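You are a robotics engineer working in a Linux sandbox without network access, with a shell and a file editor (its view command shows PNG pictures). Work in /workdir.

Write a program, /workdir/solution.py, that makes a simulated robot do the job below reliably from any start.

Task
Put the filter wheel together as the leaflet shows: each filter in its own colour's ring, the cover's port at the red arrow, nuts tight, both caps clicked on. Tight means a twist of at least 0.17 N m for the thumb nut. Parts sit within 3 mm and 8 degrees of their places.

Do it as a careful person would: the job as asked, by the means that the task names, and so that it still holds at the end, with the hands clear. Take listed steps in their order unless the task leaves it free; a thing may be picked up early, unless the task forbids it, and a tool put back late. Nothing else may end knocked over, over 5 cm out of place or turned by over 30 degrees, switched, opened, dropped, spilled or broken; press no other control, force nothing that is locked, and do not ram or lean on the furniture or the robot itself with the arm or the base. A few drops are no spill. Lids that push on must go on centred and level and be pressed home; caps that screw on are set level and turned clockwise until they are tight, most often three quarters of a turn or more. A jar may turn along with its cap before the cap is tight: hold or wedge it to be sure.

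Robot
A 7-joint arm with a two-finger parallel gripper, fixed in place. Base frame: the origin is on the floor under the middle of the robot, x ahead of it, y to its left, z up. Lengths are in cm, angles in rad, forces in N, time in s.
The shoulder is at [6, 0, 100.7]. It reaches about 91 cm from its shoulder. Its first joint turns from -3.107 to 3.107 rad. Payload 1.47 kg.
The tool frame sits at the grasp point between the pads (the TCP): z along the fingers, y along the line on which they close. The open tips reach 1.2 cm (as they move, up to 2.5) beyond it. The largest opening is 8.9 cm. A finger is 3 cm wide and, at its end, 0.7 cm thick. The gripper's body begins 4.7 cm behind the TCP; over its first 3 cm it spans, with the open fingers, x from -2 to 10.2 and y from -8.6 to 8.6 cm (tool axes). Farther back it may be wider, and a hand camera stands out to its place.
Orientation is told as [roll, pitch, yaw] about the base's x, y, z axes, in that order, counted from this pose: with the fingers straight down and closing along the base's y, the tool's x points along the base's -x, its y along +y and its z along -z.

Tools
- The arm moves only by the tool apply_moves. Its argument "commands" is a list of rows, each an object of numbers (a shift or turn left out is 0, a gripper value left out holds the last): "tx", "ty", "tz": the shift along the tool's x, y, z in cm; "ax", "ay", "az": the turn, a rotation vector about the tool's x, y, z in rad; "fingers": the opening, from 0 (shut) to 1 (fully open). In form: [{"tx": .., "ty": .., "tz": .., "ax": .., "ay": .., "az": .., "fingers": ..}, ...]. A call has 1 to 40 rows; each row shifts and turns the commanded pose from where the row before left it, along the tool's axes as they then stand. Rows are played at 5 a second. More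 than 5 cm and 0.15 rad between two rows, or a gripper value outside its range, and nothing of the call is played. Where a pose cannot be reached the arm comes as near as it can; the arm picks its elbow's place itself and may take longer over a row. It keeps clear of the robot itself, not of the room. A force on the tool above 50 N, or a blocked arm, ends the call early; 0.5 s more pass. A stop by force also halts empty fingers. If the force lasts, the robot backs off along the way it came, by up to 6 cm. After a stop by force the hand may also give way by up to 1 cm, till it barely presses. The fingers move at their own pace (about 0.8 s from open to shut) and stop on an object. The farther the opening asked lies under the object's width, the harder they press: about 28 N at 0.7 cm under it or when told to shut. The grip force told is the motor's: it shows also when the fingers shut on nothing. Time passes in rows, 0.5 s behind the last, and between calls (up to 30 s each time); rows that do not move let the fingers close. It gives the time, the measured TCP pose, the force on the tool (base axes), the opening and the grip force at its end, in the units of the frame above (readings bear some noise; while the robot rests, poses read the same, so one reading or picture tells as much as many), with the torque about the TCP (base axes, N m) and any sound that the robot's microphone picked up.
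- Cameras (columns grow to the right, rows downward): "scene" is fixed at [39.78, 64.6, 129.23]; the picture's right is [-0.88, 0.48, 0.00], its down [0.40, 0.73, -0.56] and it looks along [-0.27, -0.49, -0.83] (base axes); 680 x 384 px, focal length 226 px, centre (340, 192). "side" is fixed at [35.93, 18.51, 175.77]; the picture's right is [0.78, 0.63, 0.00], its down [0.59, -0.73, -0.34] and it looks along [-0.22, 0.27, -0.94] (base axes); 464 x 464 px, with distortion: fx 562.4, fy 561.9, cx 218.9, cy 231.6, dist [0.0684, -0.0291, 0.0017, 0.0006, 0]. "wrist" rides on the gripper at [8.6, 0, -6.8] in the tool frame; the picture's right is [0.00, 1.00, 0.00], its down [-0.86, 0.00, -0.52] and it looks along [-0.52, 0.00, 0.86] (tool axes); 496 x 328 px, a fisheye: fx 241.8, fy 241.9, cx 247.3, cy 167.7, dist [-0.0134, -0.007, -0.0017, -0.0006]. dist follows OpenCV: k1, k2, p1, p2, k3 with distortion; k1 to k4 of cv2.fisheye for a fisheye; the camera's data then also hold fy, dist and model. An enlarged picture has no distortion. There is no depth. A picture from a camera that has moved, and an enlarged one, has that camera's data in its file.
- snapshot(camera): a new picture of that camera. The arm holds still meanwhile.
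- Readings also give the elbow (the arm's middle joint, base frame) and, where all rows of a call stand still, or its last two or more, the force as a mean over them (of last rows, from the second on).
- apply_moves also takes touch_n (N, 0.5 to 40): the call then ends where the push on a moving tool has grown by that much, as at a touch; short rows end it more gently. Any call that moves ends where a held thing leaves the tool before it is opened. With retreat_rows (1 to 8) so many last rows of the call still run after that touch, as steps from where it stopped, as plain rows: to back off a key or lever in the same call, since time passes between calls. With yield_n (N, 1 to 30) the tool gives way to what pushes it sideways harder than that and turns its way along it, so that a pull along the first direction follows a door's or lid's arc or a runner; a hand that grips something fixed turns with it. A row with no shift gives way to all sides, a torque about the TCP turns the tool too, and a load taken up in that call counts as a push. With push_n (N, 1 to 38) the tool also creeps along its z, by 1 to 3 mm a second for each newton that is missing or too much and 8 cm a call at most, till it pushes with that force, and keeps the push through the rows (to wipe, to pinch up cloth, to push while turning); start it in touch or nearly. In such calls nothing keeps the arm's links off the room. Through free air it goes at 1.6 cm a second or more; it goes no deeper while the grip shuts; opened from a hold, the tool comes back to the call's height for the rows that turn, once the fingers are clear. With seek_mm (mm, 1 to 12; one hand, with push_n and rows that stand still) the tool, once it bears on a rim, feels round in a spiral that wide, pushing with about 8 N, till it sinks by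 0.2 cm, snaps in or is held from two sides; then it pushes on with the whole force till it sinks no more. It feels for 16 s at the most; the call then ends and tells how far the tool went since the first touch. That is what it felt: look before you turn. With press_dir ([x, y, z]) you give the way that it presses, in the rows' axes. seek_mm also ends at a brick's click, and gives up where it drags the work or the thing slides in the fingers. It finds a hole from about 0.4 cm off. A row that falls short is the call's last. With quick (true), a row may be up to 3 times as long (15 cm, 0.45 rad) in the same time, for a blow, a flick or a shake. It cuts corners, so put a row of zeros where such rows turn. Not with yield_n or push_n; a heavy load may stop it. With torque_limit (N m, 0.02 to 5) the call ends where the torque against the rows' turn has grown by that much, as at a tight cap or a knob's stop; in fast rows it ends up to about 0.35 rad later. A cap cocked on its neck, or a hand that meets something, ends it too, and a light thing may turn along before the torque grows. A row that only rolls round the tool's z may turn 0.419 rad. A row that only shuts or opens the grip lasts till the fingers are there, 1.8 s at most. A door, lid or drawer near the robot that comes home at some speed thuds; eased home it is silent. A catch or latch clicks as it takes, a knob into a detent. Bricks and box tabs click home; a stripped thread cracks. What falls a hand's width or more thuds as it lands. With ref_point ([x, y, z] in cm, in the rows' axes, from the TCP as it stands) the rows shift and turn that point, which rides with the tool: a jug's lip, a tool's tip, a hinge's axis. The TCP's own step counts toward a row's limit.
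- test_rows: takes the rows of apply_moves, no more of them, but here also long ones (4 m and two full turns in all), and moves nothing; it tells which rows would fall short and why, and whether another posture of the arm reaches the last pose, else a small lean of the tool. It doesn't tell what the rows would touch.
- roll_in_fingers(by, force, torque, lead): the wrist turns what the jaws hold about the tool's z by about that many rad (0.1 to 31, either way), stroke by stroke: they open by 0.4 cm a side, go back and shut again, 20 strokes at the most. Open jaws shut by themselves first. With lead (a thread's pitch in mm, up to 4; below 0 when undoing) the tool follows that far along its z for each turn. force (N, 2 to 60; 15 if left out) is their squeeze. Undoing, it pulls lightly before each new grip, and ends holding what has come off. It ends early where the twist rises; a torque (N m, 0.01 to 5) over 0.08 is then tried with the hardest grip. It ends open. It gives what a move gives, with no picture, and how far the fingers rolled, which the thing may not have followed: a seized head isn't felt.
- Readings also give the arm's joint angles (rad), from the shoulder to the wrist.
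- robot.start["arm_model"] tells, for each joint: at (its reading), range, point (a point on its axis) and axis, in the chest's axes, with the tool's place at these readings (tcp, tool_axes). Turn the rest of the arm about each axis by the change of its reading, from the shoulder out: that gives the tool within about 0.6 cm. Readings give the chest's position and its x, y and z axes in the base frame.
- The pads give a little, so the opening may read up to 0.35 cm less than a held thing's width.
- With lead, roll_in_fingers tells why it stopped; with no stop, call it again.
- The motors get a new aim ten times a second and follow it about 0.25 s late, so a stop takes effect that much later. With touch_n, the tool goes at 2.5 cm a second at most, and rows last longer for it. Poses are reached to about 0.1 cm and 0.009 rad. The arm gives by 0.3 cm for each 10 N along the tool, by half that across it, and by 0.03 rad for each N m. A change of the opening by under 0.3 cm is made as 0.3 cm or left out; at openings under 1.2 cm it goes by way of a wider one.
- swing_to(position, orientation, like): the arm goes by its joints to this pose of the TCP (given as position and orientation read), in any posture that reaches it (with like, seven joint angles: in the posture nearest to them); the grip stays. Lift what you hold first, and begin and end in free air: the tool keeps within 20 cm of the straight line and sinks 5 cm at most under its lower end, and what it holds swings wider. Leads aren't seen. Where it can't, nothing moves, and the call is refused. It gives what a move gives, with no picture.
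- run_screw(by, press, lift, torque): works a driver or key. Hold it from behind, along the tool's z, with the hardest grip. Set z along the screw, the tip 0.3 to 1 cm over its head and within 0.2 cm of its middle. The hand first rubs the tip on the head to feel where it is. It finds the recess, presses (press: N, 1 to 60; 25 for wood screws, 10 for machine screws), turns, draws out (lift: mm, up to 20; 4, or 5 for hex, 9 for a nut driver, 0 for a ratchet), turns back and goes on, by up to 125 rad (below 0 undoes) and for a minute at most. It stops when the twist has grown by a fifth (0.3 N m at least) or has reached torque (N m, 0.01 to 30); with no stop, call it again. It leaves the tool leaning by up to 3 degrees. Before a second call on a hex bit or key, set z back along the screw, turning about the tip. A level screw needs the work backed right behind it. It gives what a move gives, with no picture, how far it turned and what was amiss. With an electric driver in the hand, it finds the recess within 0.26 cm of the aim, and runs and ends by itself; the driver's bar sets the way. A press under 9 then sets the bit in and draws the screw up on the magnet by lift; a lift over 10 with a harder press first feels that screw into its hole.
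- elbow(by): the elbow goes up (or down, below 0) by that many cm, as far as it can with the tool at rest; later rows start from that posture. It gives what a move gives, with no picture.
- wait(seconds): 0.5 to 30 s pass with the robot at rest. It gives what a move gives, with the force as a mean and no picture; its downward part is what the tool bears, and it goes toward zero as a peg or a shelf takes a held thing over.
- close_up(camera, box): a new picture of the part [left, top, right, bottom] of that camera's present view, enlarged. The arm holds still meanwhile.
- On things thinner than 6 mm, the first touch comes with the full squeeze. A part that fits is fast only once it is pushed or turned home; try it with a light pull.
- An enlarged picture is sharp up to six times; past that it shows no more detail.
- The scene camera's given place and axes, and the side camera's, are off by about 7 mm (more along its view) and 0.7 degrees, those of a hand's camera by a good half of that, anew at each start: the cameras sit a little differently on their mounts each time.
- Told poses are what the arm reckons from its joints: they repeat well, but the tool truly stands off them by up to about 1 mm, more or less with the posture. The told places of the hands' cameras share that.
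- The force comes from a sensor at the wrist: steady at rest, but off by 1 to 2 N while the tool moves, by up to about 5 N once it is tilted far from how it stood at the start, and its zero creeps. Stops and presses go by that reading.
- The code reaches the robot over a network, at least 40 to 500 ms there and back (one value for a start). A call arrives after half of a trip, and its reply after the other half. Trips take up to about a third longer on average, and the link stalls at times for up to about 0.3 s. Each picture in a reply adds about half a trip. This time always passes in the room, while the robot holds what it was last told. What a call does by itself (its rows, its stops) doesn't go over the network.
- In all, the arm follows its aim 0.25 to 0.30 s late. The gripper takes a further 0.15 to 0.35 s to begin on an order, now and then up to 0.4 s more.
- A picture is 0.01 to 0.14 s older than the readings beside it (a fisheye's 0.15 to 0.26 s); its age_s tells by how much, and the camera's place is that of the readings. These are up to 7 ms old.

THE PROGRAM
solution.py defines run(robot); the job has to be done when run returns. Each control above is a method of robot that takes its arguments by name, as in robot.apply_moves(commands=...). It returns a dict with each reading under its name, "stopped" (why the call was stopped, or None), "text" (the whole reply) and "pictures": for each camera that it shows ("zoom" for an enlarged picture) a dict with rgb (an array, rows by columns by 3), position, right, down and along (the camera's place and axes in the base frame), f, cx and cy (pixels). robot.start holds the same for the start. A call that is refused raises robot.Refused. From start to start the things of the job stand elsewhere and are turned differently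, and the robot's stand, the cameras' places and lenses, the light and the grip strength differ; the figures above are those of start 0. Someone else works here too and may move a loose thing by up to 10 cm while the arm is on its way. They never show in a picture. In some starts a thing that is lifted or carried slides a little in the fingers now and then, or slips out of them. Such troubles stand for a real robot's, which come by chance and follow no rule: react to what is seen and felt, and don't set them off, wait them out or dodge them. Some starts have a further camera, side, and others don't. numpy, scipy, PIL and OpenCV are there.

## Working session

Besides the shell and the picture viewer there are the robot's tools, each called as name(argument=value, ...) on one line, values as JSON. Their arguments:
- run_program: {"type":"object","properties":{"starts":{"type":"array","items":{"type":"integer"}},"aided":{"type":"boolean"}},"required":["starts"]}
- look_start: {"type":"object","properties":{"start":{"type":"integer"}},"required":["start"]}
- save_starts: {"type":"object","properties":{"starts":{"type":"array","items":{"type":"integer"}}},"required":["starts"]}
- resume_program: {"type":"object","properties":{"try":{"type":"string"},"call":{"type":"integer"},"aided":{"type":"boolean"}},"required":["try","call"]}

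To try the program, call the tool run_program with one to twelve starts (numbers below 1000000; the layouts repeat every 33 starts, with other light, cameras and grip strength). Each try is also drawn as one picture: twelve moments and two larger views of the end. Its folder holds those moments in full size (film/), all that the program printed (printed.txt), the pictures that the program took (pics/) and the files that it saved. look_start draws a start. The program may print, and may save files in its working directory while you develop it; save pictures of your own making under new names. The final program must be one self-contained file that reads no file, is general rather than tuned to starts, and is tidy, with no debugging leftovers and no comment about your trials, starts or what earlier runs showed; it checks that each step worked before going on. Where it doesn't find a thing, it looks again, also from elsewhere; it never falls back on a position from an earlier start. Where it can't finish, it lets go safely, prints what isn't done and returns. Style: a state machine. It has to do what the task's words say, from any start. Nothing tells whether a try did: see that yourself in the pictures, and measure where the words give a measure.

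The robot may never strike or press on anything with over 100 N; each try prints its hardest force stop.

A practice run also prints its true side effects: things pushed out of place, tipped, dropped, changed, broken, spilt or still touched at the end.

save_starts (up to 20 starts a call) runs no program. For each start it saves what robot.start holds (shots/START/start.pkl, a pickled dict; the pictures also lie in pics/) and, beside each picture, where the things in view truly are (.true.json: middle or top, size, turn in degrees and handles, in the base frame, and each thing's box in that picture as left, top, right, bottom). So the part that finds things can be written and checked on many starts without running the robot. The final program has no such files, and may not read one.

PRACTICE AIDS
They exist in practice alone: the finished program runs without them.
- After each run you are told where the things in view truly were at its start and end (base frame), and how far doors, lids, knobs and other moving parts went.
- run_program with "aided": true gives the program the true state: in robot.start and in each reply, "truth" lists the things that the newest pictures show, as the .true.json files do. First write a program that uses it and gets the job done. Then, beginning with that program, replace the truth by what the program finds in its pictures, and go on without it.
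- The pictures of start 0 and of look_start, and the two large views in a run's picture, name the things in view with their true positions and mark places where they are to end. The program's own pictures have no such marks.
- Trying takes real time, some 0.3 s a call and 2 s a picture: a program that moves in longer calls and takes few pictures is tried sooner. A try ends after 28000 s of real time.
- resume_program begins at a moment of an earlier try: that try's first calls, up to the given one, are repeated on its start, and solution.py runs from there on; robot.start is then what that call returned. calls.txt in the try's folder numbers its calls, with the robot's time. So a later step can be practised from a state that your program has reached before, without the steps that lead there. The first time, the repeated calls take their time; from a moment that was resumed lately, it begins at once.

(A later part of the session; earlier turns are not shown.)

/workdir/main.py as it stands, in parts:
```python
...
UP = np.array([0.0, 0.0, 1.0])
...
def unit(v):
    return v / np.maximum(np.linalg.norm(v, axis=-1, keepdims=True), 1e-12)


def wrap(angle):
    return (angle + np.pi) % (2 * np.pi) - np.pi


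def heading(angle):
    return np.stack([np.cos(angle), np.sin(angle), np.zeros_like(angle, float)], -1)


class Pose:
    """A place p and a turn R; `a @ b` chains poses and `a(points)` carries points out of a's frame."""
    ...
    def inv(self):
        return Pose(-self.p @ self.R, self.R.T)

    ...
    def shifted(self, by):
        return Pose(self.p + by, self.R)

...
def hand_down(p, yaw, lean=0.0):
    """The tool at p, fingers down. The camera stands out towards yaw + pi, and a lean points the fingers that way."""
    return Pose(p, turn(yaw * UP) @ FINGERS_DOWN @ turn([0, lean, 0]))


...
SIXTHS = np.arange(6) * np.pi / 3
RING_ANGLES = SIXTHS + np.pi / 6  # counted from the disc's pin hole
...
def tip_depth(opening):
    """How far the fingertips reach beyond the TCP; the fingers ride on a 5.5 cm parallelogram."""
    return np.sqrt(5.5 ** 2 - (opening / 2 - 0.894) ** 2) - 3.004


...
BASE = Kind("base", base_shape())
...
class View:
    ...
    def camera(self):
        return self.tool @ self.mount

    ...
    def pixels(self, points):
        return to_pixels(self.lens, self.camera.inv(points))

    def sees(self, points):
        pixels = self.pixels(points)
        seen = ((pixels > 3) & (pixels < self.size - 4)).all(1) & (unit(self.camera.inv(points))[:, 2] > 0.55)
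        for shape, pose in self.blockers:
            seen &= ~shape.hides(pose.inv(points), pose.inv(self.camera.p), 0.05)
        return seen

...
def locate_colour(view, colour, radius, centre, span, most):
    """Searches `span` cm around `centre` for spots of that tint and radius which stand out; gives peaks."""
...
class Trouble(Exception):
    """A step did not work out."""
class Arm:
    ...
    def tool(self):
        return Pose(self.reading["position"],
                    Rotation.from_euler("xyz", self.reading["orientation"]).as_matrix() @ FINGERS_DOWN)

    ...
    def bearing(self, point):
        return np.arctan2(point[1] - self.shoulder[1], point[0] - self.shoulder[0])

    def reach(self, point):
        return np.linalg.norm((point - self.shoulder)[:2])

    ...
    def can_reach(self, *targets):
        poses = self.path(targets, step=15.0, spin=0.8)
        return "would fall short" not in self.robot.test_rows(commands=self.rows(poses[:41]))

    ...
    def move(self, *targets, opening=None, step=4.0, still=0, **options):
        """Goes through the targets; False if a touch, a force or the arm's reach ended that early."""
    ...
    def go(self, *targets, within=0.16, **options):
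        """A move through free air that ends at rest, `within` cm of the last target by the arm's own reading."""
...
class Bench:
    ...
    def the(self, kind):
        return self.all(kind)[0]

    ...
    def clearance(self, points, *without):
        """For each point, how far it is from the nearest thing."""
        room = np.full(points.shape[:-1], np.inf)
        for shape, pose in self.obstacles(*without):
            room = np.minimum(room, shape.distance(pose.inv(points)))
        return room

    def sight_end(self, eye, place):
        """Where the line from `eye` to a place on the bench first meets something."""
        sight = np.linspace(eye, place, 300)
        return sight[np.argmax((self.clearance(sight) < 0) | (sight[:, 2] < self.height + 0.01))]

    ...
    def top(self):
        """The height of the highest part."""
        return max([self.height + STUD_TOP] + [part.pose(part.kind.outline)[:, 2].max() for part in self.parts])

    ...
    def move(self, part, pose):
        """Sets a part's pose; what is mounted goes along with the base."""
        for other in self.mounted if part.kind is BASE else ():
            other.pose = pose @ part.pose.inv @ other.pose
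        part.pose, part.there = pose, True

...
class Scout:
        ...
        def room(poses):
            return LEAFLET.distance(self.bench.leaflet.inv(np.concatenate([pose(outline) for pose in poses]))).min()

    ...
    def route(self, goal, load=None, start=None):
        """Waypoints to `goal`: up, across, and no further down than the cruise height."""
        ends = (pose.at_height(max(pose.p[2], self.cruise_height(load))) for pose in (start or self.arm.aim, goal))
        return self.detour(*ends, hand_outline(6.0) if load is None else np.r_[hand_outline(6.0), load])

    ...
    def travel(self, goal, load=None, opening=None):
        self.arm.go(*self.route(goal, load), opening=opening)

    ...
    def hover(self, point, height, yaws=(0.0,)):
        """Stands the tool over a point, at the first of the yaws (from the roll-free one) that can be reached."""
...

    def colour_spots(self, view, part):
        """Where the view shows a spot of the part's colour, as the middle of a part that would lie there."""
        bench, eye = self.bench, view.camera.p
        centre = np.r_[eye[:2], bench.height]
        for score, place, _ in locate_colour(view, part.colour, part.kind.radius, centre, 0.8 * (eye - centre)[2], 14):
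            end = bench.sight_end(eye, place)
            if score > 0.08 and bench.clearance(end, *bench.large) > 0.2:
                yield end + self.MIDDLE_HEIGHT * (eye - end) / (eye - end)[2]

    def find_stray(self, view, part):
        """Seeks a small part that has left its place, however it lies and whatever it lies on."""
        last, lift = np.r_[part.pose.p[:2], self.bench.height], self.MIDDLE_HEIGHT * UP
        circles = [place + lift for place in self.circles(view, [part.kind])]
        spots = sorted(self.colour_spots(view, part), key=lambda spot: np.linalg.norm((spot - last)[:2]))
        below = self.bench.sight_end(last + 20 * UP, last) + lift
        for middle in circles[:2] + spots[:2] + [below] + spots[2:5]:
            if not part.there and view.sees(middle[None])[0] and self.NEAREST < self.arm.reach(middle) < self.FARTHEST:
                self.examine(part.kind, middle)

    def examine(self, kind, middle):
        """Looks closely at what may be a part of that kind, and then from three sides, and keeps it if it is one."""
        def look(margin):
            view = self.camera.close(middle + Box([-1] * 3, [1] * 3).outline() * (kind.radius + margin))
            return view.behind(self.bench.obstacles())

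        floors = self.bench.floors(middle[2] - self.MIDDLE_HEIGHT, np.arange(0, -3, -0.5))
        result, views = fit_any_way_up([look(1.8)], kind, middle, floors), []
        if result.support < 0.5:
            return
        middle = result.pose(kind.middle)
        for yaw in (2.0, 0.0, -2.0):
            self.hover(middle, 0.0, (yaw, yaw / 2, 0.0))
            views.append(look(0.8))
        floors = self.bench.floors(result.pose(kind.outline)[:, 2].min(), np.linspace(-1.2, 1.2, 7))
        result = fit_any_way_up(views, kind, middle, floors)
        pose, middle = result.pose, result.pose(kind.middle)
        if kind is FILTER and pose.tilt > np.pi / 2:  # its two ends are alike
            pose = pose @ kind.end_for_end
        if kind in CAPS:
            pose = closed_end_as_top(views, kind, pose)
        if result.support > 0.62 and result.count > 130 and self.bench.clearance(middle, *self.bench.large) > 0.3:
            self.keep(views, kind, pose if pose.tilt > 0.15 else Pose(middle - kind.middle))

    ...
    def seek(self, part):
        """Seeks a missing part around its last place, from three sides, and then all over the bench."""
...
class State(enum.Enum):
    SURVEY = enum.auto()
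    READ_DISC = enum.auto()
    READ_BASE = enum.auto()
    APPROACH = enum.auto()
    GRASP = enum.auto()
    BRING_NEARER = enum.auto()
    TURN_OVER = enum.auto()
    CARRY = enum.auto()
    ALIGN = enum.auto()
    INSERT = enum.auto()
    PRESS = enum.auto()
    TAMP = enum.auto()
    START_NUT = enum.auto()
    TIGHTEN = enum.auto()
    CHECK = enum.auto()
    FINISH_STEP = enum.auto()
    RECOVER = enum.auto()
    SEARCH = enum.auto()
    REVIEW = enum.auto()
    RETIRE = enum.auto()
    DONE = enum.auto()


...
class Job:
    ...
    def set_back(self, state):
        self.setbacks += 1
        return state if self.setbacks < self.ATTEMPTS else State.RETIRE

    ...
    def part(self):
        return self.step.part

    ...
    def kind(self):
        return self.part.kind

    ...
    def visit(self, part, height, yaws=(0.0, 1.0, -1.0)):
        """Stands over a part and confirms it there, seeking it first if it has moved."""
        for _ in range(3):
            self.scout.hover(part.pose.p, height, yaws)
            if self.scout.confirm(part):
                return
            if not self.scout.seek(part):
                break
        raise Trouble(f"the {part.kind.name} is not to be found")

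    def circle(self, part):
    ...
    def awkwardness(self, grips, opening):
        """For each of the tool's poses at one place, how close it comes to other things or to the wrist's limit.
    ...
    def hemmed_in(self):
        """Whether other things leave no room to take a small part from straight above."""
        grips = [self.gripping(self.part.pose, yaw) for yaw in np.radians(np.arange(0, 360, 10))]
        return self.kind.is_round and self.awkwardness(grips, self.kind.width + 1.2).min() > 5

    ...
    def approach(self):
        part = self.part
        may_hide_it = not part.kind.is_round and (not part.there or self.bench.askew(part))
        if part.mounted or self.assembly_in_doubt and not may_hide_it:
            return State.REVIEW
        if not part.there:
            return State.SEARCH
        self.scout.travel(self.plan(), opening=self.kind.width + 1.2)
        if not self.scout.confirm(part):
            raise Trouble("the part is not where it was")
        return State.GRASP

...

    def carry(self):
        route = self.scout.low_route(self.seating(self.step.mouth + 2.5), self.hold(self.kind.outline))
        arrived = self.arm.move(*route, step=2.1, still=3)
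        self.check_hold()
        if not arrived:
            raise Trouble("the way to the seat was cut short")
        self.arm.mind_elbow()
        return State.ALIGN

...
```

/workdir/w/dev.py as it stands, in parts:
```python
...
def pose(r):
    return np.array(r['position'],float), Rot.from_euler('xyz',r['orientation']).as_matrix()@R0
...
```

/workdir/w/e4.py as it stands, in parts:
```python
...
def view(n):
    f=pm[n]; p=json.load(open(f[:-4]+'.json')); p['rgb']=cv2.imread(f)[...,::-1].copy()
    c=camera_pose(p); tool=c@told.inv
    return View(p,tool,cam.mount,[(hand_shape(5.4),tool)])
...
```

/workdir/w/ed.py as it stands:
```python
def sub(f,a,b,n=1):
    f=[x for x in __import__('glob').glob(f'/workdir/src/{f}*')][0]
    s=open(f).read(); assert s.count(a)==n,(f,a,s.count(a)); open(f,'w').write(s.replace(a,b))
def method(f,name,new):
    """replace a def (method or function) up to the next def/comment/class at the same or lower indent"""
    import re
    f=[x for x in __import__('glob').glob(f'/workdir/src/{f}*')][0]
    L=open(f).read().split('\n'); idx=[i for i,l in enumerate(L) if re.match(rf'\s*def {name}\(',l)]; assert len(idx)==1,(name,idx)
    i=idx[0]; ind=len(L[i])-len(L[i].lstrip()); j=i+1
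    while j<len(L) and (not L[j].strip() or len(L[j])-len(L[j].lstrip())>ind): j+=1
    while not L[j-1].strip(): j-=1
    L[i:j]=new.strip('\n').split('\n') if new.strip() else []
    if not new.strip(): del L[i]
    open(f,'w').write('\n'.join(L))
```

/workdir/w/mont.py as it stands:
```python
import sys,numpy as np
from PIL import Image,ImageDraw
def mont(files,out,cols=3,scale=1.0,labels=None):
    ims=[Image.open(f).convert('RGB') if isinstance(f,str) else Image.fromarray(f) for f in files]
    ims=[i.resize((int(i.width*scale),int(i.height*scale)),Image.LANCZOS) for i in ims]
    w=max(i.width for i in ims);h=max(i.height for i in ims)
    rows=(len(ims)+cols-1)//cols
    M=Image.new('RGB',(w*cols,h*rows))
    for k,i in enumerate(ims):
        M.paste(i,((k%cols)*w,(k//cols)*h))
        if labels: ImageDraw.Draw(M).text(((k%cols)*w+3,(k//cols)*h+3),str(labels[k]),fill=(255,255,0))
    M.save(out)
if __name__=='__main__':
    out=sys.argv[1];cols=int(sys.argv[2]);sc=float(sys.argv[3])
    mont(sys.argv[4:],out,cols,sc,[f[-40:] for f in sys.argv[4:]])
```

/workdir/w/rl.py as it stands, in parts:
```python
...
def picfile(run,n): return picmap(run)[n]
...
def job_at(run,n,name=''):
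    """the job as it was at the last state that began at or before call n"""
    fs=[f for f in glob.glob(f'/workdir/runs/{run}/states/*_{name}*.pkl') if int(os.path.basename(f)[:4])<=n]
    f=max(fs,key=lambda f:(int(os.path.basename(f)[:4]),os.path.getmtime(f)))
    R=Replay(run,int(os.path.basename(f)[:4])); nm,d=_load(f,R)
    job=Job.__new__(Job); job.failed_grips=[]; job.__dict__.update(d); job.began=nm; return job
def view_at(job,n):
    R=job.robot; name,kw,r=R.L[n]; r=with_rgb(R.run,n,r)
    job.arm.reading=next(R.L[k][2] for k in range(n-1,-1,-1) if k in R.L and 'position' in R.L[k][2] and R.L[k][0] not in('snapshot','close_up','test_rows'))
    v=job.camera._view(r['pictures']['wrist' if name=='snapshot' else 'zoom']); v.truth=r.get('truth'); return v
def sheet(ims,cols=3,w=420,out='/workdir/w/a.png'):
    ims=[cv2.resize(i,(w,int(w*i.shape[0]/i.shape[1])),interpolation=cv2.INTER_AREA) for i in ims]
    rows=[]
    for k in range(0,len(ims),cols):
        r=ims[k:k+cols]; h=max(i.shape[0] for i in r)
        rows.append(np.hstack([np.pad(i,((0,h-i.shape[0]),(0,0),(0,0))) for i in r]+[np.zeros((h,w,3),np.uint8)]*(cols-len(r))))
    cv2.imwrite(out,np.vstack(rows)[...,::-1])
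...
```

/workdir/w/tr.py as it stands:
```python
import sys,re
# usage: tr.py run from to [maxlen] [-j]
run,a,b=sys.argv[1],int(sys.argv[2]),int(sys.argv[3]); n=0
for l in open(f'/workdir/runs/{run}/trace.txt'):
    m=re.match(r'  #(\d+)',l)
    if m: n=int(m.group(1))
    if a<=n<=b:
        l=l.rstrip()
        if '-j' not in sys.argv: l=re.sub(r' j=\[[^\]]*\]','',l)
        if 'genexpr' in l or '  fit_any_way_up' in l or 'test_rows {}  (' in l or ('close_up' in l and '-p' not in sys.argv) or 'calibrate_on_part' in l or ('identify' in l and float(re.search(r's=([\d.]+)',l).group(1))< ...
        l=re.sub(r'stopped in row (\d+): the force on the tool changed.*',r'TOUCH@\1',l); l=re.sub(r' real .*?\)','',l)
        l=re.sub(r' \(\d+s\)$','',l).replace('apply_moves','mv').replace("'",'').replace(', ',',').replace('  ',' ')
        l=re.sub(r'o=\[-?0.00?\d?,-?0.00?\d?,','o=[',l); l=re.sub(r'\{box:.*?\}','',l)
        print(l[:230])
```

```bash
cd /workdir && python3 - <<'E'
exec(open('/workdir/w/rl.py').read())
ims=[]
for run,n0,ns,c in (('031_start19',330,(333,387),[21.4,48.1,80.3]),('031_start23',233,(236,300),[13.8,52.4,79.8])):
    job=job_at(run,n0,'search'); b=job.bench; part=job.part; print(run,part.colour,part.pose.p,[(p.kind.name,p.pose.p,p.colour) for p in b.mounted])
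    for n in ns:
        v=view_at(job,n); eye=v.camera.p; centre=np.r_[eye[:2],b.height]
        print(n,'eye',eye)
        for score,place,_ in locate_colour(v,part.colour,part.kind.radius,centre,.8*(eye-centre)[2],14):
            hit=b.sight_end(eye,place)
            print('   %.2f'%score,hit,'%.2f'%b.clearance(hit,*b.large),'<--' if np.linalg.norm((hit-c)[:2])<2.2 else '')
        u=v.pixels(np.array([c]))[0].astype(int); im=v.lens['rgb']; im=np.pad(im,((70,70),(70,70),(0,0)))[u[1]:u[1]+140,u[0]:u[0]+140]; ims.append(cv2.resize(im,(420,420),interpolation=cv2.INTER_CUBIC))
    ims.append(cv2.imread(picfile(run,n0))[...,::-1].copy())
sheet(ims,cols=3,w=420)
E
```

```text
031_start19 [-0.04  0.  ] [16.67 50.28 74.09] [('filter disc', array([16.18, 46.8 , 78.48]), None), ('shaft cap', array([16.16, 46.75, 80.44]), array([0.48, 0.2 ])), ('filter', array([19.16, 50.17, 78.7 ]), array([-0.06, -0.34])), ('filter', array([20.59, 45.85, 78.7 ]), array([-0.41, -0.35]))]
333 eye [ 16.93  58.76 107.04]
   0.42 [39.63 51.19 75.08] -0.11 
   0.39 [-4.61 54.35 80.15] 18.01 
   0.34 [41.37 50.8  75.08] -0.11 
   0.33 [24.76 53.95 77.73] 5.44 
   0.32 [ 2.15 59.45 78.39] 12.45 
   0.31 [-4.54 52.86 80.04] 19.37 
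   0.31 [-3.41 64.62 76.85] 7.20 
   0.31 [ 8.57 44.7  77.73] 7.38 
   0.30 [ 0.53 57.42 75.64] 13.45 
   0.28 [19.39 50.4  80.04] -0.00 
   0.28 [-0.12 61.3  74.75] 9.52 
   0.27 [21.73 41.67 77.73] 3.08 
   0.27 [14.32 39.17 80.15] 6.80 
   0.26 [40.21 49.44 75.08] -0.11 
387 eye [  8.08  50.35 107.19]
   0.32 [ 8.08 71.32 74.76] -0.09 
   0.32 [17.65 71.05 74.87] -0.04 
   0.31 [23.37 70.93 74.76] -0.10 
   0.31 [14.05 39.07 80.51] 6.96 
   0.30 [ 9.21 71.78 76.08] -0.09 
   0.30 [20.36 54.98 77.75] 3.68 
   0.29 [ 8.26 44.48 77.75] 7.70 
   0.28 [14.61 38.66 82.06] 7.25 
   0.28 [16.3  71.63 76.31] -0.05 
   0.27 [10.25 71.2  74.65] -0.07 
   0.26 [21.07 36.29 77.75] 8.22 
   0.26 [15.95 71.   74.65] -0.02 
   0.24 [12.79 71.13 74.76] -0.02 
   0.24 [10.4  56.58 77.75] 9.51 
031_start23 [0.3  0.37] [ 8.12 52.28 74.12] [('filter disc', array([12.18, 50.37, 78.56]), None), ('shaft cap', array([12.19, 50.36, 80.52]), array([0.51, 0.22])), ('filter', array([11.91, 54.89, 78.78]), array([ 0.56, -0.  ]))]
236 eye [  7.07  60.58 106.61]
   0.30 [14.31 51.81 79.22] 2.04 <--
   0.27 [11.37 49.96 81.61] -0.00 
   0.25 [12.97 52.66 79.22] 1.07 <--
   0.20 [ 7.4  50.97 79.22] 4.04 
   0.19 [ 6.56 52.32 79.22] 4.54 
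   0.18 [ 7.23 53.84 79.22] 3.39 
   0.16 [12.3  51.04 81.61] -0.00 <--
   0.15 [ 8.92 51.14 79.22] 2.69 
   0.14 [ 8.75 54.01 79.22] 1.88 
   0.11 [ 9.59 52.66 79.22] 1.82 
   0.09 [14.48 53.33 79.22] 1.61 <--
   0.07 [12.76 49.66 81.61] -0.00 
   0.06 [15.83 51.98 79.22] 3.26 <--
   0.04 [10.61 47.94 79.22] 2.29 
300 eye [ -0.35  51.02 106.6 ]
   0.44 [14.15 52.37 79.22] 1.97 <--
   0.26 [12.57 50.87 81.61] -0.01 <--
   0.22 [15.66 52.54 79.22] 3.03 <--
   0.21 [ 7.4  53.72 79.22] 3.26 
   0.20 [ 6.39 52.54 79.22] 4.60 
   0.20 [ 8.92 53.55 79.22] 1.88 
   0.19 [12.63 52.54 79.22] 1.06 <--
   0.16 [14.32 53.89 79.22] 1.21 <--
   0.15 [ 6.9  51.02 79.22] 4.52 
   0.14 [ 9.6  52.04 79.22] 2.27 
   0.14 [11.5  49.95 81.61] -0.01 
   0.13 [11.28 48.33 79.22] 1.78 
   0.13 [ 8.42 50.69 79.22] 3.07 
   0.07 [15.33 51.02 79.22] 2.56 <--
```

View /workdir/w/a.png

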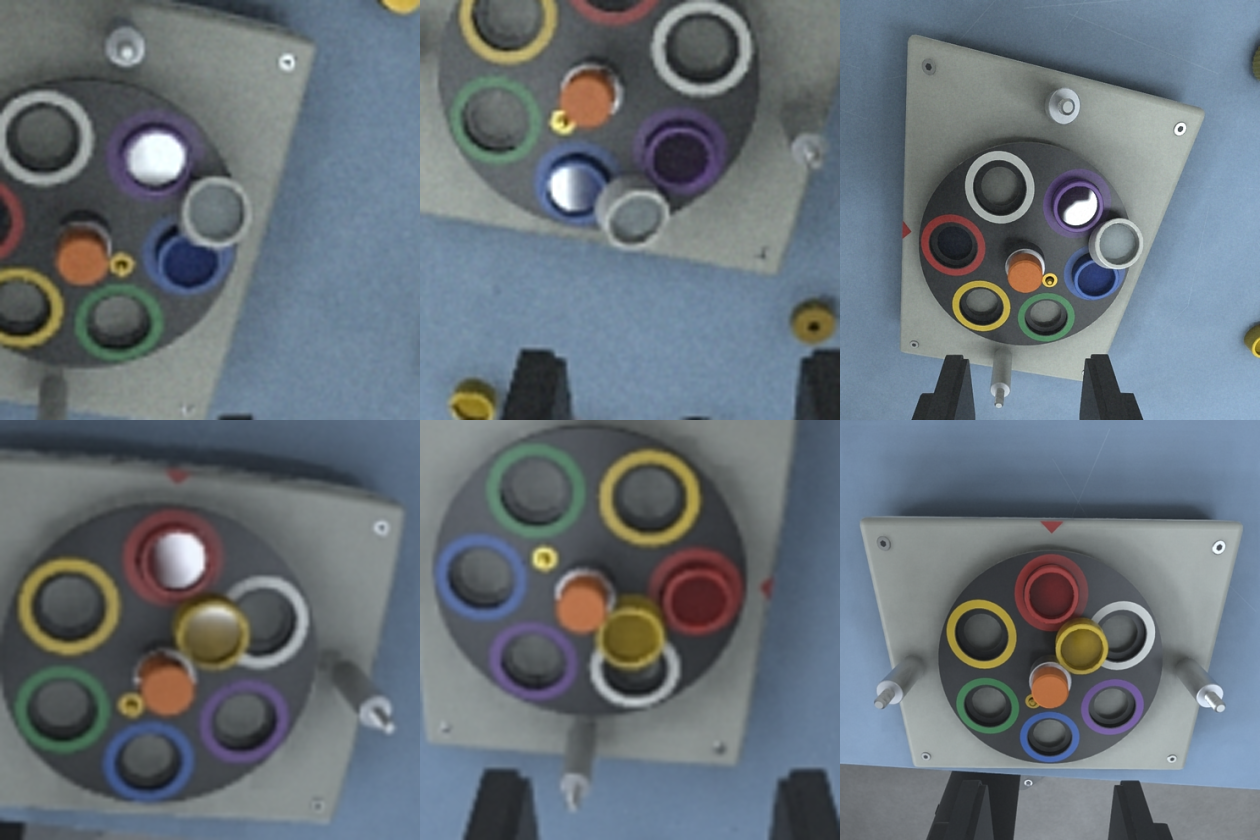

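```bash
cd /workdir && cp -r src w/src_031 && python3 - <<'E'
exec(open('/workdir/w/ed.py').read())
method('50','colour_spots','''
    def colour_spots(self, view, part):
        """The middles of parts that would show as spots of the part's colour, the plainest and nearest first."""
        bench, eye, spots = self.bench, view.camera.p, []
        centre = np.r_[eye[:2], bench.height]
        for score, place, _ in locate_colour(view, part.colour, part.kind.radius, centre, 0.8 * (eye - centre)[2], 14):
            end = bench.sight_end(eye, place)
            if score > 0.08 and bench.clearance(end, *bench.large) > 0.2:
                middle = end + self.MIDDLE_HEIGHT * (eye - end) / (eye - end)[2]
                spots.append((np.linalg.norm((middle - part.pose.p)[:2]) - 30 * score, middle))
        return [middle for _, middle in sorted(spots, key=lambda spot: spot[0])]

    def likely_places(self, view, part):
        """Where a stray part's middle may be, each with the support that a first look must find there.

        Circles and colours do not tell it from the assembly, so that is gone over round the part's last place.
        """
        bench, lift = self.bench, self.MIDDLE_HEIGHT * UP
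        circles = [place + lift for place in self.circles(view, [part.kind])]
        places = [(middle, 0.5) for middle in circles[:2] + self.colour_spots(view, part)[:5]]
        last = np.r_[part.pose.p[:2], bench.height]
        if np.linalg.norm((view.tool.p - last)[:2]) < 10:
            lattice = last + np.r_[[0 * UP], 4.0 * heading(SIXTHS), 6.9 * heading(RING_ANGLES)]
            tops = [bench.sight_end(place + 15 * UP, place) for place in lattice]
            places += [(top + lift, 0.72) for top in tops if 1 < top[2] - bench.height < 14]
        return places
''')
method('50','find_stray','''
    def find_stray(self, view, part):
        """Seeks a small part that has left its place, however it lies and whatever it lies on."""
        tried = []
        for middle, enough in self.likely_places(view, part):
            if part.there or any(np.linalg.norm(middle - other) < 1.5 for other in tried):
                continue
            if view.sees(middle[None])[0] and self.NEAREST < self.arm.reach(middle) < self.FARTHEST:
                if np.linalg.norm(self.arm.tool.p - view.tool.p) > 1:
                    self.hover(middle, 16.0, (0.0, 1.0, -1.0))
                self.examine(part.kind, middle, enough)
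                tried.append(middle)
''')
sub('50','def examine(self, kind, middle):','def examine(self, kind, middle, enough):')
sub('50','np.arange(0, -3, -0.5))','np.arange(1.5, -3, -0.5))')
sub('50','''        if result.support < 0.5:
            return
        middle = result''','''        if result.support < enough:
            return
        middle = result''')
sub('60','''    TURN_OVER = enum.auto()
''','''    TURN_OVER = enum.auto()
    NUDGE = enum.auto()
''')
sub('60','''            return State.SEARCH
        self.scout.travel''','''            return State.SEARCH
        if part.kind.is_round and len(self.failed_grips) % 3 == 2:  # two grips, then a push, and so on
            return State.NUDGE
        self.scout.travel''')
sub('60','''    def carry(self):''','''    def pushes(self, far):
        """Ways to push the part so far with the shut fingertips, as the tool's first and last pose, the best first."""
        bench, part = self.bench, self.part
        middle, outline, pushes, costs = part.pose(self.kind.middle), part.pose(self.kind.outline), [], []
        for yaw, depth in itertools.product(np.radians(np.arange(0, 360, 15)), (0.35, 0.8, 1.3)):
            way, tips = heading(yaw), np.r_[middle[:2], outline[:, 2].max() - depth]
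            tips -= way * (((middle - outline) @ way).max() + 0.9)
            sides = yaw + np.array([-0.5, 0.5]) * np.pi
            side = sides[np.abs(wrap(sides - np.pi - self.arm.bearing(tips))).argmin()]
            pushes.append([hand_down(tips + tip_depth(0.0) * UP + share * far * way, side) for share in (0, 1)])
            swept = outline + 0.3 * UP + np.linspace(0, far, 5)[:, None, None] * way
            blocked = max(0, -bench.clearance(swept, part).min())
            costs.append(20 * blocked - min(4.0, bench.clearance(middle + far * way + 2 * UP, part)) - depth)
        costs = costs + sum(self.awkwardness(poses, 0.0) for poses in zip(*pushes))
        return [pushes[index] for index in np.argsort(costs)]

    def nudge(self):
        """Pushes a small part that the fingers cannot get round to where there is more room."""
        arm, part, pushes = self.arm, self.part, self.pushes(2.7)[:8]
        start, end = next((push for push in pushes if arm.can_reach(*self.scout.route(push[0]), *push)), pushes[0])
        self.failed_grips.append(start)
        self.scout.travel(start, opening=0.0)
        above = arm.aim
        if arm.move(start, touch_n=self.TOUCH, step=0.5, still=2):
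            arm.move(end, touch_n=self.TOUCH - 1, step=0.3)
            part.pose, part.there, self.assembly_in_doubt = part.pose.shifted(arm.aim.p - start.p), False, True
        arm.go(arm.aim.shifted(0.4 * unit(start.p - end.p)), above, step=1.0)
        return self.set_back(State.RECOVER)

    def carry(self):''')
sub('60','''        if not self.scout.seek(part):
            raise Trouble("the part is not to be found")
        if not part.kind''','''        if not self.scout.seek(part):
            self.setbacks += 3  # a search of the whole bench is not worth many repeats
            raise Trouble("the part is not to be found")
        if not part.kind''')
E
cat src/*.py > main.py; awk 'length>120' main.py
python3 w/tr.py 031_start25 140 165 | cut -c1-150
python3 - <<'E'
exec(open('/workdir/w/rl.py').read())
import time
for run,n,pose in (('031_start25',175,None),('030_start13',129,None),('031_start23',233,Pose((13.8,52.45,79.25))),('030_start9',251,Pose((7.15,60.55,79.2)))):
    job=job_at(run,n,'search' if pose else 'approach'); job.failed_grips=[]
    if pose: job.part.pose=pose; job.part.there=True
    base=job.bench.the(BASE).pose; m=job.part.pose(job.kind.middle)
    print(run,'middle in base',base.inv(m),'tilt',job.part.pose.tilt,'axis',base.inv.R@job.part.pose.R[:,2],'hemmed',job.hemmed_in(),[(p.kind.name,base.inv(p.pose.p)) for p in job.bench.mounted])
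    t=time.time(); P=job.pushes(2.7)
    for s,e in P[:4]: print('   tips',base.inv(s.p-tip_depth(0)*UP),'way',base.inv.R@unit(e.p-s.p),'awk',job.awkwardness([s,e],0.0))
    print(time.time()-t)
E
```

```text
 #140 mv[19] t=306.5 p=[15.19,44.69,88.41] o=[-1.468] F=[0.22,0.36,-0.35] w=3.8/0.1 
 #143 mv[19] t=311.3 p=[15.15,44.7,88.34] o=[2.815] F=[0.26,0.26,0.16] w=3.8/0.0 
   any_way[3] filter from [15.17 44.71 79.21] s=0.97 n=327 mid=[15.14 44.83 79.43] tilt=0.59
== APPROACH @144 [filter 2]
 #146 mv[5] t=343.3 p=[16.15,44.5,88.42] o=[2.855] F=[0.25,0.21,-0.21] w=4.08/0.1 
   confirm FILTER s=0.91 n=88 p=[14.8 44.94 78.85] yaw=6.6 tilt=0.590
== GRASP @147 [filter 2]
 #148 mv[17] {touch_n: 5.0} t=345.9 p=[16.2,44.55,85.66] o=[2.857] F=[-0.1,-0.4,1.9] w=4.08/0.0 [TOUCH@9
!! TROUBLE the arm did not get there: TOUCH@9
== RECOVER @148 [filter 2]
 #149 mv[5] t=347.6 p=[16.1,44.53,88.37] o=[2.855] F=[0.22,0.48,0.15] w=4.08/0.0 
== APPROACH @149 [filter 2]
 #151 mv[9] t=350.4 p=[14.93,44.87,88.36] o=[-0.004,0.598,2.848] F=[0.35,0.4,0.2] w=4.08/0.1 
   confirm FILTER s=0.96 n=118 p=[14.71 44.94 78.82] yaw=6.5 tilt=0.580
== GRASP @152 [filter 2]
 #153 mv[22] {touch_n: 5.0} t=354.6 p=[13.01,45.45,84.0] o=[-0.002,0.602,2.857] F=[-2.1,0.7,-1.1] w=4.08/0.0 [TOUCH@17
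!! TROUBLE the arm did not get there: TOUCH@17
== RECOVER @153 [filter 2]
 #154 mv[6] t=356.4 p=[13.14,45.47,88.44] o=[0.003,0.613,2.854] F=[0.17,0.32,0.14] w=4.08/0.0 
== APPROACH @154 [filter 2]
 #156 mv[27] t=363.0 p=[15.37,44.72,88.41] o=[0.002,0.6,-0.288] F=[0.01,0.13,-0.53] w=4.08/0.0 
   confirm FILTER s=0.68 n=124 p=[14.89 44.93 78.97] yaw=4.7 tilt=0.530
   confirm FILTER s=0.76 n=124 p=[14.91 44.93 78.92] yaw=3.2 tilt=0.540
== GRASP @157 [filter 2]
 #158 mv[22] {touch_n: 5.0} t=367.3 p=[17.21,43.95,84.81] o=[0.042,0.559,-0.332] F=[-0.4,-0.7,0.0] w=4.08/0.0 [TOUCH@15
!! TROUBLE the arm did not get there: TOUCH@15
== RECOVER @158 [filter 2]
 #159 mv[5] t=369.0 p=[17.23,43.91,88.37] o=[0.042,0.559,-0.332] F=[0.33,0.28,-0.28] w=4.08/0.1 
== APPROACH @159 [filter 2]
 #160 test_rows {} would fall short: row 2,3,4 (row 2: joint 1 at its end (1 is at the shoulder); short by 0.6 cm and 0.087 rad; another posture of th
 #161 test_rows {} would fall short: row 2,3,4 (row 2: joint 1 at its end (1 is at the shoulder); short by 0.3 cm and 0.07 rad; another posture of the
 #162 test_rows {} would fall short: row 3,4,5 (row 3: joint 1 at its end (1 is at the shoulder); short by 1.3 cm and 0.436 rad; another posture of th
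 #163 test_rows {} would fall short: row 3,4,5 (row 3: joint 1 at its end (1 is at the shoulder); short by 1.8 cm and 0.454 rad; another posture of th
 #165 mv[34] t=377.4 p=[16.81,44.05,88.4] o=[0.002,-0.4,2.728] F=[0.39,0.34,-0.46] w=4.08/0.1 
031_start25 middle in base [ 7.07 -2.43  5.31] tilt 0.5730030944804033 axis [ 0.51 -0.19  0.84] hemmed False [('filter disc', array([-0.01,  0.02,  4.4 ])), ('filter', array([-0.06,  4.53,  4.62]))]
   tips [ 5.03 -1.09  5.34] way [ 0.83 -0.55 -0.  ] awk [0.   0.07]
   tips [ 5.03 -1.09  5.84] way [ 0.83 -0.55 -0.  ] awk [0.   0.07]
   tips [ 5.45 -0.61  5.34] way [ 0.66 -0.75 -0.  ] awk [0.39 0.49]
   tips [ 4.75 -1.66  5.34] way [ 0.95 -0.32  0.  ] awk [0.   0.23]
1.7699124813079834
030_start13 middle in base [ 6.65 -2.85  5.41] tilt 0.6049116758979308 axis [ 0.53 -0.19  0.82] hemmed False [('filter disc', array([-0.04,  0.03,  4.4 ])), ('shaft cap', array([-0.  ,  0.02,  6.36]))]
   tips [ 4.98 -1.06  5.46] way [ 0.68 -0.73  0.  ] awk [0. 0.]
   tips [ 5.5  -0.68  5.46] way [ 0.47 -0.88  0.  ] awk [0.01 0.01]
   tips [ 4.58 -1.55  5.46] way [ 0.85 -0.53  0.  ] awk [0. 0.]
   tips [ 4.98 -1.06  5.96] way [ 0.68 -0.73  0.  ] awk [0. 0.]
1.6983258724212646
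031_start23 middle in base [-1.78 -1.98  5.77] tilt 0.0 axis [ 0. -0.  1.] hemmed False [('filter disc', array([-0.03, -0.01,  4.4 ])), ('shaft cap', array([-0.03,  0.  ,  6.36])), ('filter', array([-0.05, -4.53,  4.62]))]
   tips [-0.26 -3.71  6.09] way [-0.66  0.75  0.  ] awk [0.   4.05]
   tips [ 0.13 -3.25  6.09] way [-0.83  0.56  0.  ] awk [0.2  4.07]
   tips [ 0.4  -2.72  6.09] way [-0.95  0.32  0.  ] awk [4.26 3.26]
   tips [-0.26 -3.71  5.64] way [-0.66  0.75  0.  ] awk [2.17 7.36]
1.6191763877868652
030_start9 middle in base [-2.47 -0.6   5.83] tilt 0.0 axis [ 0. -0.  1.] hemmed False [('filter disc', array([-0.02, -0.01,  4.4 ])), ('filter', array([-0.07,  4.53,  4.62])), ('filter', array([-3.97,  2.15,  4.62]))]
   tips [-2.84  1.67  6.15] way [ 0.16 -0.99 -0.  ] awk [0.01 1.14]
   tips [-3.42  1.49  6.15] way [ 0.41 -0.91 -0.  ] awk [0.   1.14]
   tips [-2.24  1.69  6.15] way [-0.1 -1.  -0. ] awk [1.14 1.14]
   tips [-1.66  1.55  6.15] way [-0.35 -0.94 -0.  ] awk [4.   1.09]
1.6802761554718018
```

```bash
cd /workdir; ls; ls w | head -100; cat w/plan031.py; cat w/plan030.py; cat w/devp.sh; wc -l src/*.py
```

```text
__pycache__
main.py
pics
runs
shots
solution.py
src
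start0
w
__pycache__
a.png
any2.py
b0.pkl
build.sh
c1.py
c2.py
c3.py
c4.py
c5.py
cl.py
dev.py
dev.sh
devmain.py
devp.sh
ds.py
ds2.py
e1.py
e10.py
e11.py
e2.py
e2a.log
e2a.pkl
e2b.log
e2b.pkl
e3.py
e4.py
e5.py
e6.py
e7.py
e8.py
e9.py
ed.py
episodes.pkl
ev2.py
ev2_1.pkl
ev2_3.pkl
ev2_3.txt
exams.pkl
exp.py
exp_tip.py
f1.py
g_all.py
g_b2.py
g_base.py
g_disc.py
geo.py
harness.py
load.py
m0.pkl
m1.pkl
mont.py
o1.txt
o2.txt
plan028.py
plan029.py
plan030.py
plan031.py
prov.py
rl.py
s1.py
s2.py
s3.py
s4.py
s5.py
s6.py
s7.py
s8.py
slips.py
src_018
src_019
src_021
src_022
src_025
src_027
src_030
src_031
sum.py
sw.py
t1.py
t2.py
t3.py
t4.py
tail.py
tb.py
tr.py
tt.py
viewlog.py
z1.py
z2.py
CAP=3000
PLAN={}
F=lambda *n:[f'filter {k}' for k in n]
PLAN[3]=dict(steps=['shaft','dust'],gym=1)
PLAN[9]=dict(steps=['disc']+F(1,2,3),drops={'filter 1':(.85,),'filter 2':(1,),'filter 3':(.92,)})
PLAN[11]=dict(steps=['disc','shaft']+F(1,2,3,4),drops={'filter 2':(.8,),'filter 3':(.95,),'filter 4':(.88,)})
PLAN[15]=dict(steps=['disc','cover','thumb nut 2','dust'],drops={'thumb nut 2':(.7,),'dust cap':(1,)})
PLAN[18]=dict(steps=['disc','cover','thumb nut 1','dust'],drops={'thumb nut 1':(.85,.95)})
PLAN[19]=dict(steps=['disc','shaft']+F(1,2,3,4),drops={'shaft cap':(.3,),'filter 1':(.25,),'filter 2':(.45,),'filter 3':(.6,),'filter 4':(.35,)})
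PLAN[20]=dict(steps=['disc']+F(3,4,5,6),drops={'filter 3':(.5,),'filter 4':(.3,),'filter 5':(.65,),'filter 6':(.4,)})
PLAN[21]=dict(steps=['disc','cover','thumb nut','dust'],drops={'thumb nut 1':(.35,),'thumb nut 2':(.55,),'dust cap':(.4,.6)})
PLAN[22]=dict(steps=['disc','shaft']+F(1,2,3),drops={'filter 1':(.97,),'filter 2':(.9,),'filter 3':(.8,)})
PLAN[23]=dict(steps=['disc','shaft']+F(4,5,6),drops={'shaft cap':(.55,),'filter 4':(.93,),'filter 5':(.75,),'filter 6':(1,)})
PLAN[24]=dict(steps=['disc','cover','dust'],drops={'dust cap':(.95,1,.88)})
PLAN[25]=dict(steps=['disc']+F(1,2,5,6),drops={'filter 1':(.15,),'filter 2':(.55,),'filter 5':(.7,),'filter 6':(.82,)})
CAP=3000
PLAN={}
PLAN[0]=dict(steps=['dust'],gym=1)
PLAN[2]=dict(steps=['dust'],gym=1)
F=lambda *n:[f'filter {k}' for k in n]
PLAN[9]=dict(steps=['disc']+F(1,2,3),drops={'filter 1':(.85,),'filter 2':(1,),'filter 3':(.92,)})
PLAN[11]=dict(steps=['disc','shaft']+F(1,2,3,4),drops={'filter 2':(.8,),'filter 3':(.95,),'filter 4':(.88,)})
PLAN[12]=dict(steps=['disc']+F(1,2,3,4),drops={'filter 1':(1,),'filter 3':(.75,),'filter 4':(.9,)})
PLAN[13]=dict(steps=['disc','shaft']+F(4,5,6),drops={'filter 4':(.7,),'filter 5':(.85,),'filter 6':(.97,)})
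PLAN[10]=dict(steps=['disc','cover','thumb nut 1','dust'],drops={'thumb nut 1':(.9,),'dust cap':(.85,)})
PLAN[14]=dict(steps=['disc','cover','thumb nut'],drops={'thumb nut 1':(.8,),'thumb nut 2':(1,)})
PLAN[15]=dict(steps=['disc','cover','thumb nut 2','dust'],drops={'thumb nut 2':(.7,),'dust cap':(1,)})
PLAN[16]=dict(steps=['disc','cover','dust'],drops={'dust cap':(.7,.8,.92)})
PLAN[17]=dict(steps=['disc','shaft'],drops={'shaft cap':(.7,1.0)})
PLAN[18]=dict(steps=['disc','cover','thumb nut 1'],drops={'thumb nut 1':(.85,.95,.75)})
#!/bin/sh
# usage: w/devp.sh planfile ["resume"]
cd /workdir; cat src/*.py > main.py; { cat main.py w/tail.py w/prov.py $1; echo "RESUME=${2:-None}"; } > solution.py; cp solution.py w/devmain.py; python3 -c "import solution"
    14 src/00_head.py
   223 src/10_geometry.py
   157 src/20_parts.py
   395 src/30_vision.py
   200 src/40_arm.py
   424 src/50_bench.py
   726 src/60_job.py
  2139 total
```

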